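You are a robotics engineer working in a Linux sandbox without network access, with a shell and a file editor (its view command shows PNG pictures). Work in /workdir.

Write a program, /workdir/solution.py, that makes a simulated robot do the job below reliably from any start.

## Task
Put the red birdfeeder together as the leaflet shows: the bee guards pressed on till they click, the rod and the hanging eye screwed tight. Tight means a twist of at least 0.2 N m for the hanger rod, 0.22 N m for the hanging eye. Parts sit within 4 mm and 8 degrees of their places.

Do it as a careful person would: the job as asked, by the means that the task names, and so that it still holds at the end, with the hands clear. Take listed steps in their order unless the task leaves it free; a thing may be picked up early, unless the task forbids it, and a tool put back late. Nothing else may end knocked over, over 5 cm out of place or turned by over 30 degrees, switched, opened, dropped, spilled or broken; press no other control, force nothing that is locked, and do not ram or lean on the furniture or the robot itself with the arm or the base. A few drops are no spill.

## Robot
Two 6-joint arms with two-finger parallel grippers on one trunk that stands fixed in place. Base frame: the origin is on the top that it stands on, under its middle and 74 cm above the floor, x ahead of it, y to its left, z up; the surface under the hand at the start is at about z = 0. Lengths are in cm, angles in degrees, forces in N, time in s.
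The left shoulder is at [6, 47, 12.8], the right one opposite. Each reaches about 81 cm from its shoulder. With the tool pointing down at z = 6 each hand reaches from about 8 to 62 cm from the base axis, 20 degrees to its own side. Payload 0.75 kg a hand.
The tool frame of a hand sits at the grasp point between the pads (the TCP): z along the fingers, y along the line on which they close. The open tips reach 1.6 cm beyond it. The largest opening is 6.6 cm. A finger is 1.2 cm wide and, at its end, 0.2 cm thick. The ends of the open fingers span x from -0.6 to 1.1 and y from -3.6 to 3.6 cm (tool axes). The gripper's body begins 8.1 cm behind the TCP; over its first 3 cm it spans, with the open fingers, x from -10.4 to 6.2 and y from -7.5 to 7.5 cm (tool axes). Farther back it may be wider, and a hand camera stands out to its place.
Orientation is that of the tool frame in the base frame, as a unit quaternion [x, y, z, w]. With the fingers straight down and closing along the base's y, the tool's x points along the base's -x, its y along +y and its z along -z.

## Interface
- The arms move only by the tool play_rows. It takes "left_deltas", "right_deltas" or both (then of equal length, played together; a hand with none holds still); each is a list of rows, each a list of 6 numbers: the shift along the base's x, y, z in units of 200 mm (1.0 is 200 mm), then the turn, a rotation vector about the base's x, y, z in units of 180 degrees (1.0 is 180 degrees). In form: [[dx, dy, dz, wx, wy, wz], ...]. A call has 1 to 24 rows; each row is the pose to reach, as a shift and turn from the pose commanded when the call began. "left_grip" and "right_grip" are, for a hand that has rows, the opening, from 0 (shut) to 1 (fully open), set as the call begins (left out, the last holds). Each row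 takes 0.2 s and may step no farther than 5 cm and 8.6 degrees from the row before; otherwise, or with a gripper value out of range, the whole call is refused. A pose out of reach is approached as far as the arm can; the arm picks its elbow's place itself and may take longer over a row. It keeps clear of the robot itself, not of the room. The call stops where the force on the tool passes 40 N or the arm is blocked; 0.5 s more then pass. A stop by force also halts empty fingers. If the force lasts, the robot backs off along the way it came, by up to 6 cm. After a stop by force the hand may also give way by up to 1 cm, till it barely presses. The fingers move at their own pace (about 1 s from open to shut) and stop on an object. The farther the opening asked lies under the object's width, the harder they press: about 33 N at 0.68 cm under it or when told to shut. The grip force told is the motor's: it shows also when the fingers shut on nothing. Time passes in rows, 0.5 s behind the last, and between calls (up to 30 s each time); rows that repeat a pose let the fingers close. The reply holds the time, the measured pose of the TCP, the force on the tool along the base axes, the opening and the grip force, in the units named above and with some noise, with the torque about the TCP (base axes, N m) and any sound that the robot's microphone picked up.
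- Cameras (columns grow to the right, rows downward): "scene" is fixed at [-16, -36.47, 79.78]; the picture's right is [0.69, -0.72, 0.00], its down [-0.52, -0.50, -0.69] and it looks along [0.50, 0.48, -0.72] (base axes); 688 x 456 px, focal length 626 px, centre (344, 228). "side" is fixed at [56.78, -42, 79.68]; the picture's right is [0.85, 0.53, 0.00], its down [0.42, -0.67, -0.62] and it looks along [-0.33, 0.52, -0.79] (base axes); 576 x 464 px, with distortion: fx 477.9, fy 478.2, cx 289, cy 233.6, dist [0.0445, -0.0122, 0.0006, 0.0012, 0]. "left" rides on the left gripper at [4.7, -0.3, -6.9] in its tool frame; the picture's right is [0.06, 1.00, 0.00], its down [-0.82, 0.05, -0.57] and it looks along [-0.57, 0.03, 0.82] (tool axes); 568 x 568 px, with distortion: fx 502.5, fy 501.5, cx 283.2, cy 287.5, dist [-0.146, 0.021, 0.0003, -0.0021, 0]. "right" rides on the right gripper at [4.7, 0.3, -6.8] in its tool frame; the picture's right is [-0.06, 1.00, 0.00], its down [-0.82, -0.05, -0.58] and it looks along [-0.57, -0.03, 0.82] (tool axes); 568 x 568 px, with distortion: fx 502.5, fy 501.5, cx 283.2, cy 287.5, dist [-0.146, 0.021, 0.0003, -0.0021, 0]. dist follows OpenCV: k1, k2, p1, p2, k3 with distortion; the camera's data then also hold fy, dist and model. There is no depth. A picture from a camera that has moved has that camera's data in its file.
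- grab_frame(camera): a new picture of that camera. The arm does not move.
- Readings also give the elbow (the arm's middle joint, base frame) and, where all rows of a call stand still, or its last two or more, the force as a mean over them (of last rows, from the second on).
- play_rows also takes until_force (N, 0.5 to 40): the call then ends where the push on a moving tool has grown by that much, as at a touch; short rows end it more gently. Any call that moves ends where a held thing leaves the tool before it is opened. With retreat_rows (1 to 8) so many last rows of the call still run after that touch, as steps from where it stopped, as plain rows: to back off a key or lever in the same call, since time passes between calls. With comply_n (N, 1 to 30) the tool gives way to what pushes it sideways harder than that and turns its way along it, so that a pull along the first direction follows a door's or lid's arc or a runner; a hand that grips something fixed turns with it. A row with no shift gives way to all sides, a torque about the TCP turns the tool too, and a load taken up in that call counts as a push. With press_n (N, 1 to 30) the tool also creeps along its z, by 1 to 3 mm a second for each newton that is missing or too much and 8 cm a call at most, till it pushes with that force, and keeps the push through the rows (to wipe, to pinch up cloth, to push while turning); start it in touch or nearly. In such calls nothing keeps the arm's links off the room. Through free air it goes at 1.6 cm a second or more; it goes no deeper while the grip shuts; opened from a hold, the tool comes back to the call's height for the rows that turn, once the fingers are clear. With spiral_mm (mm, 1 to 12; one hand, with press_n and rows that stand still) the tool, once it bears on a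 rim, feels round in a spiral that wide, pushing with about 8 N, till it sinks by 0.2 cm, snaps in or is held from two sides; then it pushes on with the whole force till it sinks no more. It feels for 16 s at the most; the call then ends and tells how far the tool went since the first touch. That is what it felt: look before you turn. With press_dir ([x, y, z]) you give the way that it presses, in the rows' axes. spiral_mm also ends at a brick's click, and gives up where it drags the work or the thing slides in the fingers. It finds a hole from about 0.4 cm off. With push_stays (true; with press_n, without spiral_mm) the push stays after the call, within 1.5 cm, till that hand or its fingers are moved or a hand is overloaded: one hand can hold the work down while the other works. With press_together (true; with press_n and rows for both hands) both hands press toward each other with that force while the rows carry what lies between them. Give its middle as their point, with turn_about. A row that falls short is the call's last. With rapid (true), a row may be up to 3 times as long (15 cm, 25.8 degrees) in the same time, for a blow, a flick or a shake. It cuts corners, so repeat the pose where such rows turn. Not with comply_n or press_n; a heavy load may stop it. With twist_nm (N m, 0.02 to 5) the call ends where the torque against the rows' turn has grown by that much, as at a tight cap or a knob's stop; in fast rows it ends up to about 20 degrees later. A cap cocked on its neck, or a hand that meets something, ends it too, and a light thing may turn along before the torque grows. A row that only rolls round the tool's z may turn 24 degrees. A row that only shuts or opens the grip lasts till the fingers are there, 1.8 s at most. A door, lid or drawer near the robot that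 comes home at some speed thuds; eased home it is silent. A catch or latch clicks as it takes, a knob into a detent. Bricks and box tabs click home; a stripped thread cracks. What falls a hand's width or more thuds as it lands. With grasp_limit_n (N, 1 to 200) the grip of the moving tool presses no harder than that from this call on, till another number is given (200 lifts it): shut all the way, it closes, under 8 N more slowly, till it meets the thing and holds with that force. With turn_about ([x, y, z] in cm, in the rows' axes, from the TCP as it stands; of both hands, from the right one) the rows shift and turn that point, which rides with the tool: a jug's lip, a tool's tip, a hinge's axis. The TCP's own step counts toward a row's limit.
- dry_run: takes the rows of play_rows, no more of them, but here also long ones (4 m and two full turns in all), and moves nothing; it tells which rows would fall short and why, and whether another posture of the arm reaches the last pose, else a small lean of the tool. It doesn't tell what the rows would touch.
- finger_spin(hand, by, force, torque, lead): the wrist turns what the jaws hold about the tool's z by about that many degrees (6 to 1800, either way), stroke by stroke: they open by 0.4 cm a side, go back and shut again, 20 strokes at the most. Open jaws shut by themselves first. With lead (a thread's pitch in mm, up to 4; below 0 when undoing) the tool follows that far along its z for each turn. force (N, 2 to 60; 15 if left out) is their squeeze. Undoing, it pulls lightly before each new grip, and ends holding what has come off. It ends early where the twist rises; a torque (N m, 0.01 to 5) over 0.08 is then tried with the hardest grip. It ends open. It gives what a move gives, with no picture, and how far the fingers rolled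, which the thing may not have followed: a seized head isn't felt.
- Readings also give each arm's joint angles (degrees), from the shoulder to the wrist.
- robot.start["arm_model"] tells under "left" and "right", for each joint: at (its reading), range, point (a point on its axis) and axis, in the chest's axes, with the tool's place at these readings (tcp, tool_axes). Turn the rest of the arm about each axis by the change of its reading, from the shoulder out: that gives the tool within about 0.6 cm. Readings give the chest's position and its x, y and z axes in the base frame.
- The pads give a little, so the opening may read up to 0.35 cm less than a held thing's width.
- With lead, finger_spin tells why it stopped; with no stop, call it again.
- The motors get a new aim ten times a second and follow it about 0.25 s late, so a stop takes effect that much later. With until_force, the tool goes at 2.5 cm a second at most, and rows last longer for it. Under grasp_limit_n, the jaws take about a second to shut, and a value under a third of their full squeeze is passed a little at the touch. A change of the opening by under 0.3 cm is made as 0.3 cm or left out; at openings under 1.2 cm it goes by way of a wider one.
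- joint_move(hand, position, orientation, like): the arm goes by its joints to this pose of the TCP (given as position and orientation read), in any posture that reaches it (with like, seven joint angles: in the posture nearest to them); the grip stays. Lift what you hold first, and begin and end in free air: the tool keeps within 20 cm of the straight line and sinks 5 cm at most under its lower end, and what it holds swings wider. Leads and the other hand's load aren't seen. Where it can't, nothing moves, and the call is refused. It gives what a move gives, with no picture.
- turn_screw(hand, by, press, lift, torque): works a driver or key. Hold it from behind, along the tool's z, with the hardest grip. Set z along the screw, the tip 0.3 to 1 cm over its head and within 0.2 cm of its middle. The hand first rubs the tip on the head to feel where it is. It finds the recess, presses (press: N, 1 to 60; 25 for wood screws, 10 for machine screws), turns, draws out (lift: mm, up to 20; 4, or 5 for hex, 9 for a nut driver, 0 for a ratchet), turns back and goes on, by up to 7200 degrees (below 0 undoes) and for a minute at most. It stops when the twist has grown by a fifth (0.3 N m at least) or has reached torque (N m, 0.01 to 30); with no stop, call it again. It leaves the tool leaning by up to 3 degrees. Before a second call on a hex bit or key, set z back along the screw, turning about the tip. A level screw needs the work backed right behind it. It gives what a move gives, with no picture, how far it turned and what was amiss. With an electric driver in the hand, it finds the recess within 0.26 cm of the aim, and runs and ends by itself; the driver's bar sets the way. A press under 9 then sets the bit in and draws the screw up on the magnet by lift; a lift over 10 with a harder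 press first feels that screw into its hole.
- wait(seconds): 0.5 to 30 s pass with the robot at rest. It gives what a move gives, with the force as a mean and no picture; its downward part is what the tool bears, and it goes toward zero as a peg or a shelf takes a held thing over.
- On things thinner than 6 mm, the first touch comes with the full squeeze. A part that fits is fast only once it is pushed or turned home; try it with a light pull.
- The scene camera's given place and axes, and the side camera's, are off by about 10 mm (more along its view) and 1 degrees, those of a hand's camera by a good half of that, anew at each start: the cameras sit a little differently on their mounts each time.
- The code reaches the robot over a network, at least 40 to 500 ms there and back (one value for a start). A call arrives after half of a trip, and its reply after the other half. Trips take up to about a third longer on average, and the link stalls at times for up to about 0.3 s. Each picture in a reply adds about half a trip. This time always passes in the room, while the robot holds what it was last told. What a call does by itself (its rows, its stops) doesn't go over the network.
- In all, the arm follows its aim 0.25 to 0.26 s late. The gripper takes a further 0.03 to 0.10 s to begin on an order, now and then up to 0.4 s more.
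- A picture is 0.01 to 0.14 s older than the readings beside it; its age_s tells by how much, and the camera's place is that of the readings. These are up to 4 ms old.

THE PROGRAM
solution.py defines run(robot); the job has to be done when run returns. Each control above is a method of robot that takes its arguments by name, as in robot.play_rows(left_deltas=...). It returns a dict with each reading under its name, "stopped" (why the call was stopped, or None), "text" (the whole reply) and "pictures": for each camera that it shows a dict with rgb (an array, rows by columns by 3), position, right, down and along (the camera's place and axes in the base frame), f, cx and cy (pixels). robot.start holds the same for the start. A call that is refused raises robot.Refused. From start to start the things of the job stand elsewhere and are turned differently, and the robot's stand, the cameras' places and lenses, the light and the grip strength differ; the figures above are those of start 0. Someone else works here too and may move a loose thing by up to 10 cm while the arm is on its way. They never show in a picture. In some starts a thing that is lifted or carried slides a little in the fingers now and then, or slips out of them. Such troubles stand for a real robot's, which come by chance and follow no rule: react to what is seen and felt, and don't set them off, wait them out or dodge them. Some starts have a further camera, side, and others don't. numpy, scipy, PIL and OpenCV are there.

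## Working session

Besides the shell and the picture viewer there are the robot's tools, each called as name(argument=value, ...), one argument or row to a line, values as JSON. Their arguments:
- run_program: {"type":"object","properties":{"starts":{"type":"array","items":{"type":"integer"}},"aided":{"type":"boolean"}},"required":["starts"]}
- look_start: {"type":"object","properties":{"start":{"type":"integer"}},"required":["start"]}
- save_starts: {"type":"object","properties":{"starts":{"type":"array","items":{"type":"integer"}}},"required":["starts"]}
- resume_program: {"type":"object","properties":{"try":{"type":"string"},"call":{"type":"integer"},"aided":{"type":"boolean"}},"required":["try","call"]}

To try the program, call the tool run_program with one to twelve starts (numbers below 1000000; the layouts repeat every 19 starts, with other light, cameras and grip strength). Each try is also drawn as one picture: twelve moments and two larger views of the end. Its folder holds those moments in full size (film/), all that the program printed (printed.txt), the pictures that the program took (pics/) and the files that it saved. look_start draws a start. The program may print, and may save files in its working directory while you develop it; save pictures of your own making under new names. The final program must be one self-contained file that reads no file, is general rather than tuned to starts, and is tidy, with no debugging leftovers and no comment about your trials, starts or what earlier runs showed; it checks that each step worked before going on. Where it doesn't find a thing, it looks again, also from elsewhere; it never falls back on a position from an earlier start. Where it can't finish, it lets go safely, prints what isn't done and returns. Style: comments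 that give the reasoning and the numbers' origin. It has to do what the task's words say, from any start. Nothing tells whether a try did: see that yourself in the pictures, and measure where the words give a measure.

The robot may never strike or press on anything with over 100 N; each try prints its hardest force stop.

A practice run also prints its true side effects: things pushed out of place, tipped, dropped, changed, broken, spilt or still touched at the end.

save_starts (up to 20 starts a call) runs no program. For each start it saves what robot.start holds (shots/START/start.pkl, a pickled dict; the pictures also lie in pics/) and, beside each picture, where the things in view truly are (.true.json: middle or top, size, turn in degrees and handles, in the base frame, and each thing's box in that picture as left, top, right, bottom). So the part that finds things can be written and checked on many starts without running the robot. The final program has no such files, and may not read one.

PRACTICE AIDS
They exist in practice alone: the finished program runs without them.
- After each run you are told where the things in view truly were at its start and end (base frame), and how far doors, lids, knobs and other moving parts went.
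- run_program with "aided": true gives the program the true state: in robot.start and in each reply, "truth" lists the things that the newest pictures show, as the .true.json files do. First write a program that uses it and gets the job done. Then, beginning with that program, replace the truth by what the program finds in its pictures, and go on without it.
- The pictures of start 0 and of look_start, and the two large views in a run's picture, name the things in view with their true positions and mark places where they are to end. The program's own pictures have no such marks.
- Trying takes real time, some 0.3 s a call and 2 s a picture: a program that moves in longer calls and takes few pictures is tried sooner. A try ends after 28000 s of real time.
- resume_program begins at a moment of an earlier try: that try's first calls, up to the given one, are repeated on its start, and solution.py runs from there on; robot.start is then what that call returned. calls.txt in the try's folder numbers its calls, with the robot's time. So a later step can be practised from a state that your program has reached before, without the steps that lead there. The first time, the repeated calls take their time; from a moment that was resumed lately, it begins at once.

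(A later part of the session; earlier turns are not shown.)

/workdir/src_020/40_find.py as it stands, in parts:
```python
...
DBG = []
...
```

View /tmp/e.png

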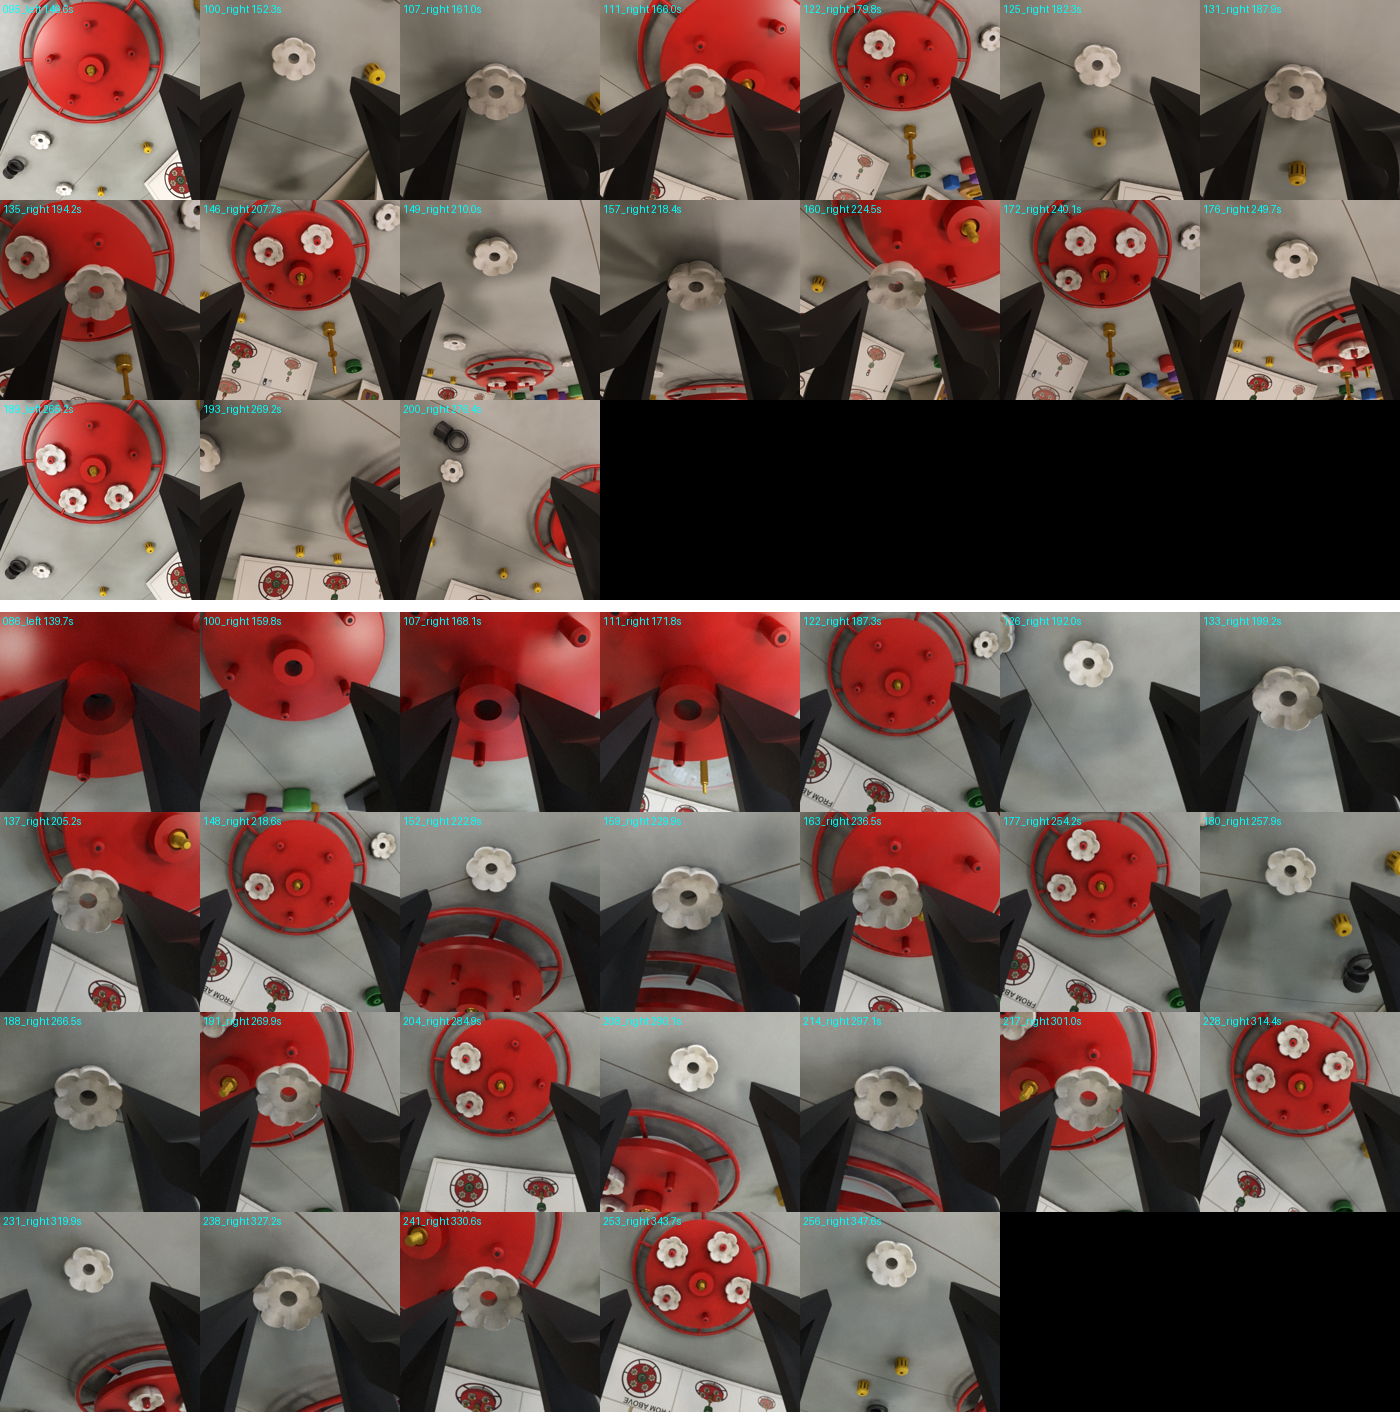

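View /tmp/f.png

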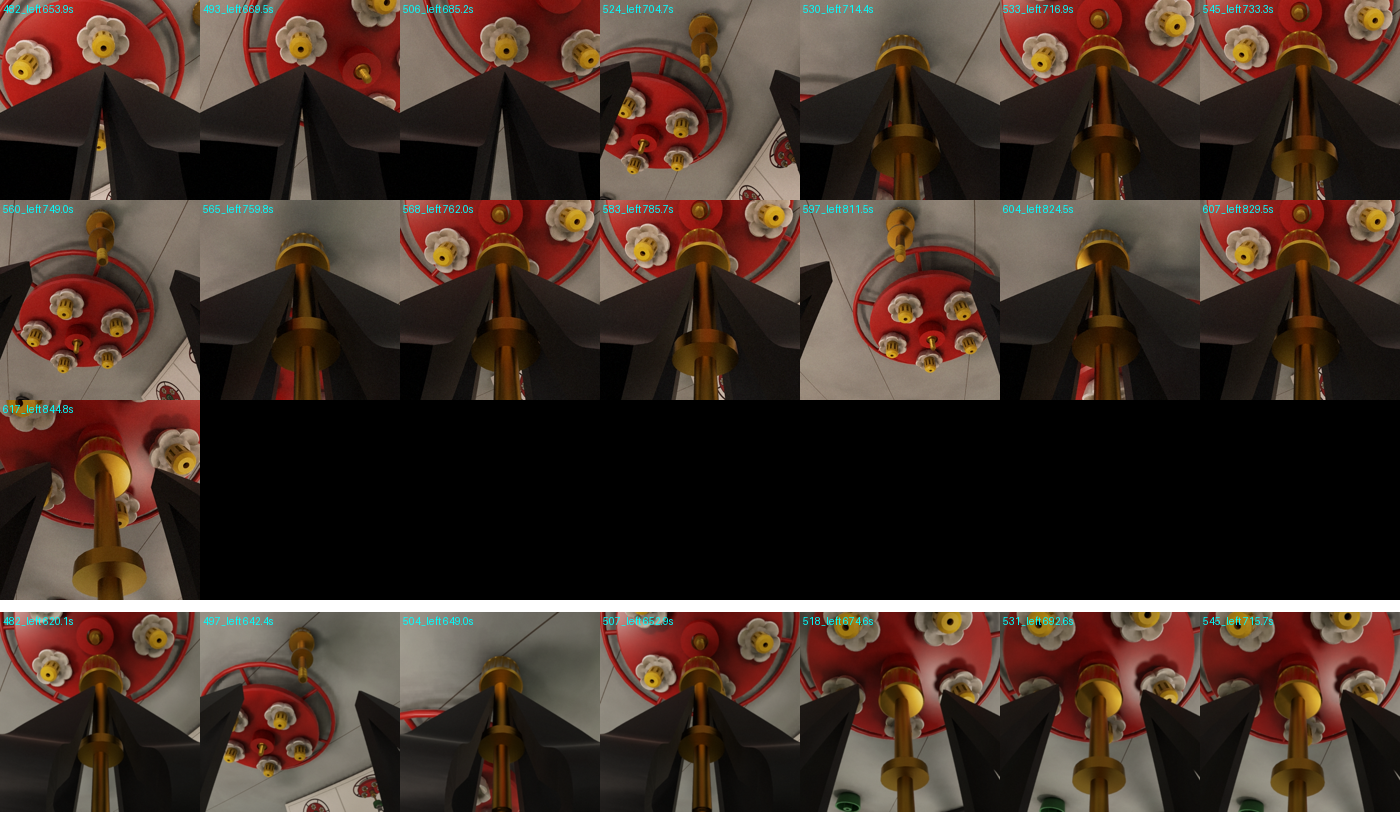

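```bash
cd /workdir && for d in runs/03[45]_start*; do cmp -s solution.py $d/solution.py && echo same; done | uniq -c; grep -l "put together" runs/03[45]_*/printed.txt | wc -l; grep -l Trouble runs/03[45]_*/printed.txt | wc -l; cat runs/03[45]_*/printed.txt | sort | uniq -c | sort -rn; grep -n "^import\|^from" solution.py; grep -c "DBG\|truth\|open(" solution.py; rm -f solution_034.py.bak
```

```text
     24 same
24
13
     24 The feeder is put together.
      7 Trouble: the flower isn't where it was.
      5 Trouble: the rod has moved in the fingers.
      3 Trouble: the bee guard isn't where it was.
      2 Trouble: the fingers didn't close on the flower as they should.
      1 Trouble: the rod isn't where it was.
      1 Trouble: the rod doesn't go on.
      1 Trouble: the right arm was stopped on its way.
      1 Trouble: the post isn't where it was.
      1 Trouble: the flower has moved in the fingers.
      1 Trouble: the cover isn't where it was.
13:from dataclasses import dataclass, replace
15:import cv2
16:import numpy as np
17:from scipy.spatial.transform import Rotation
0
```

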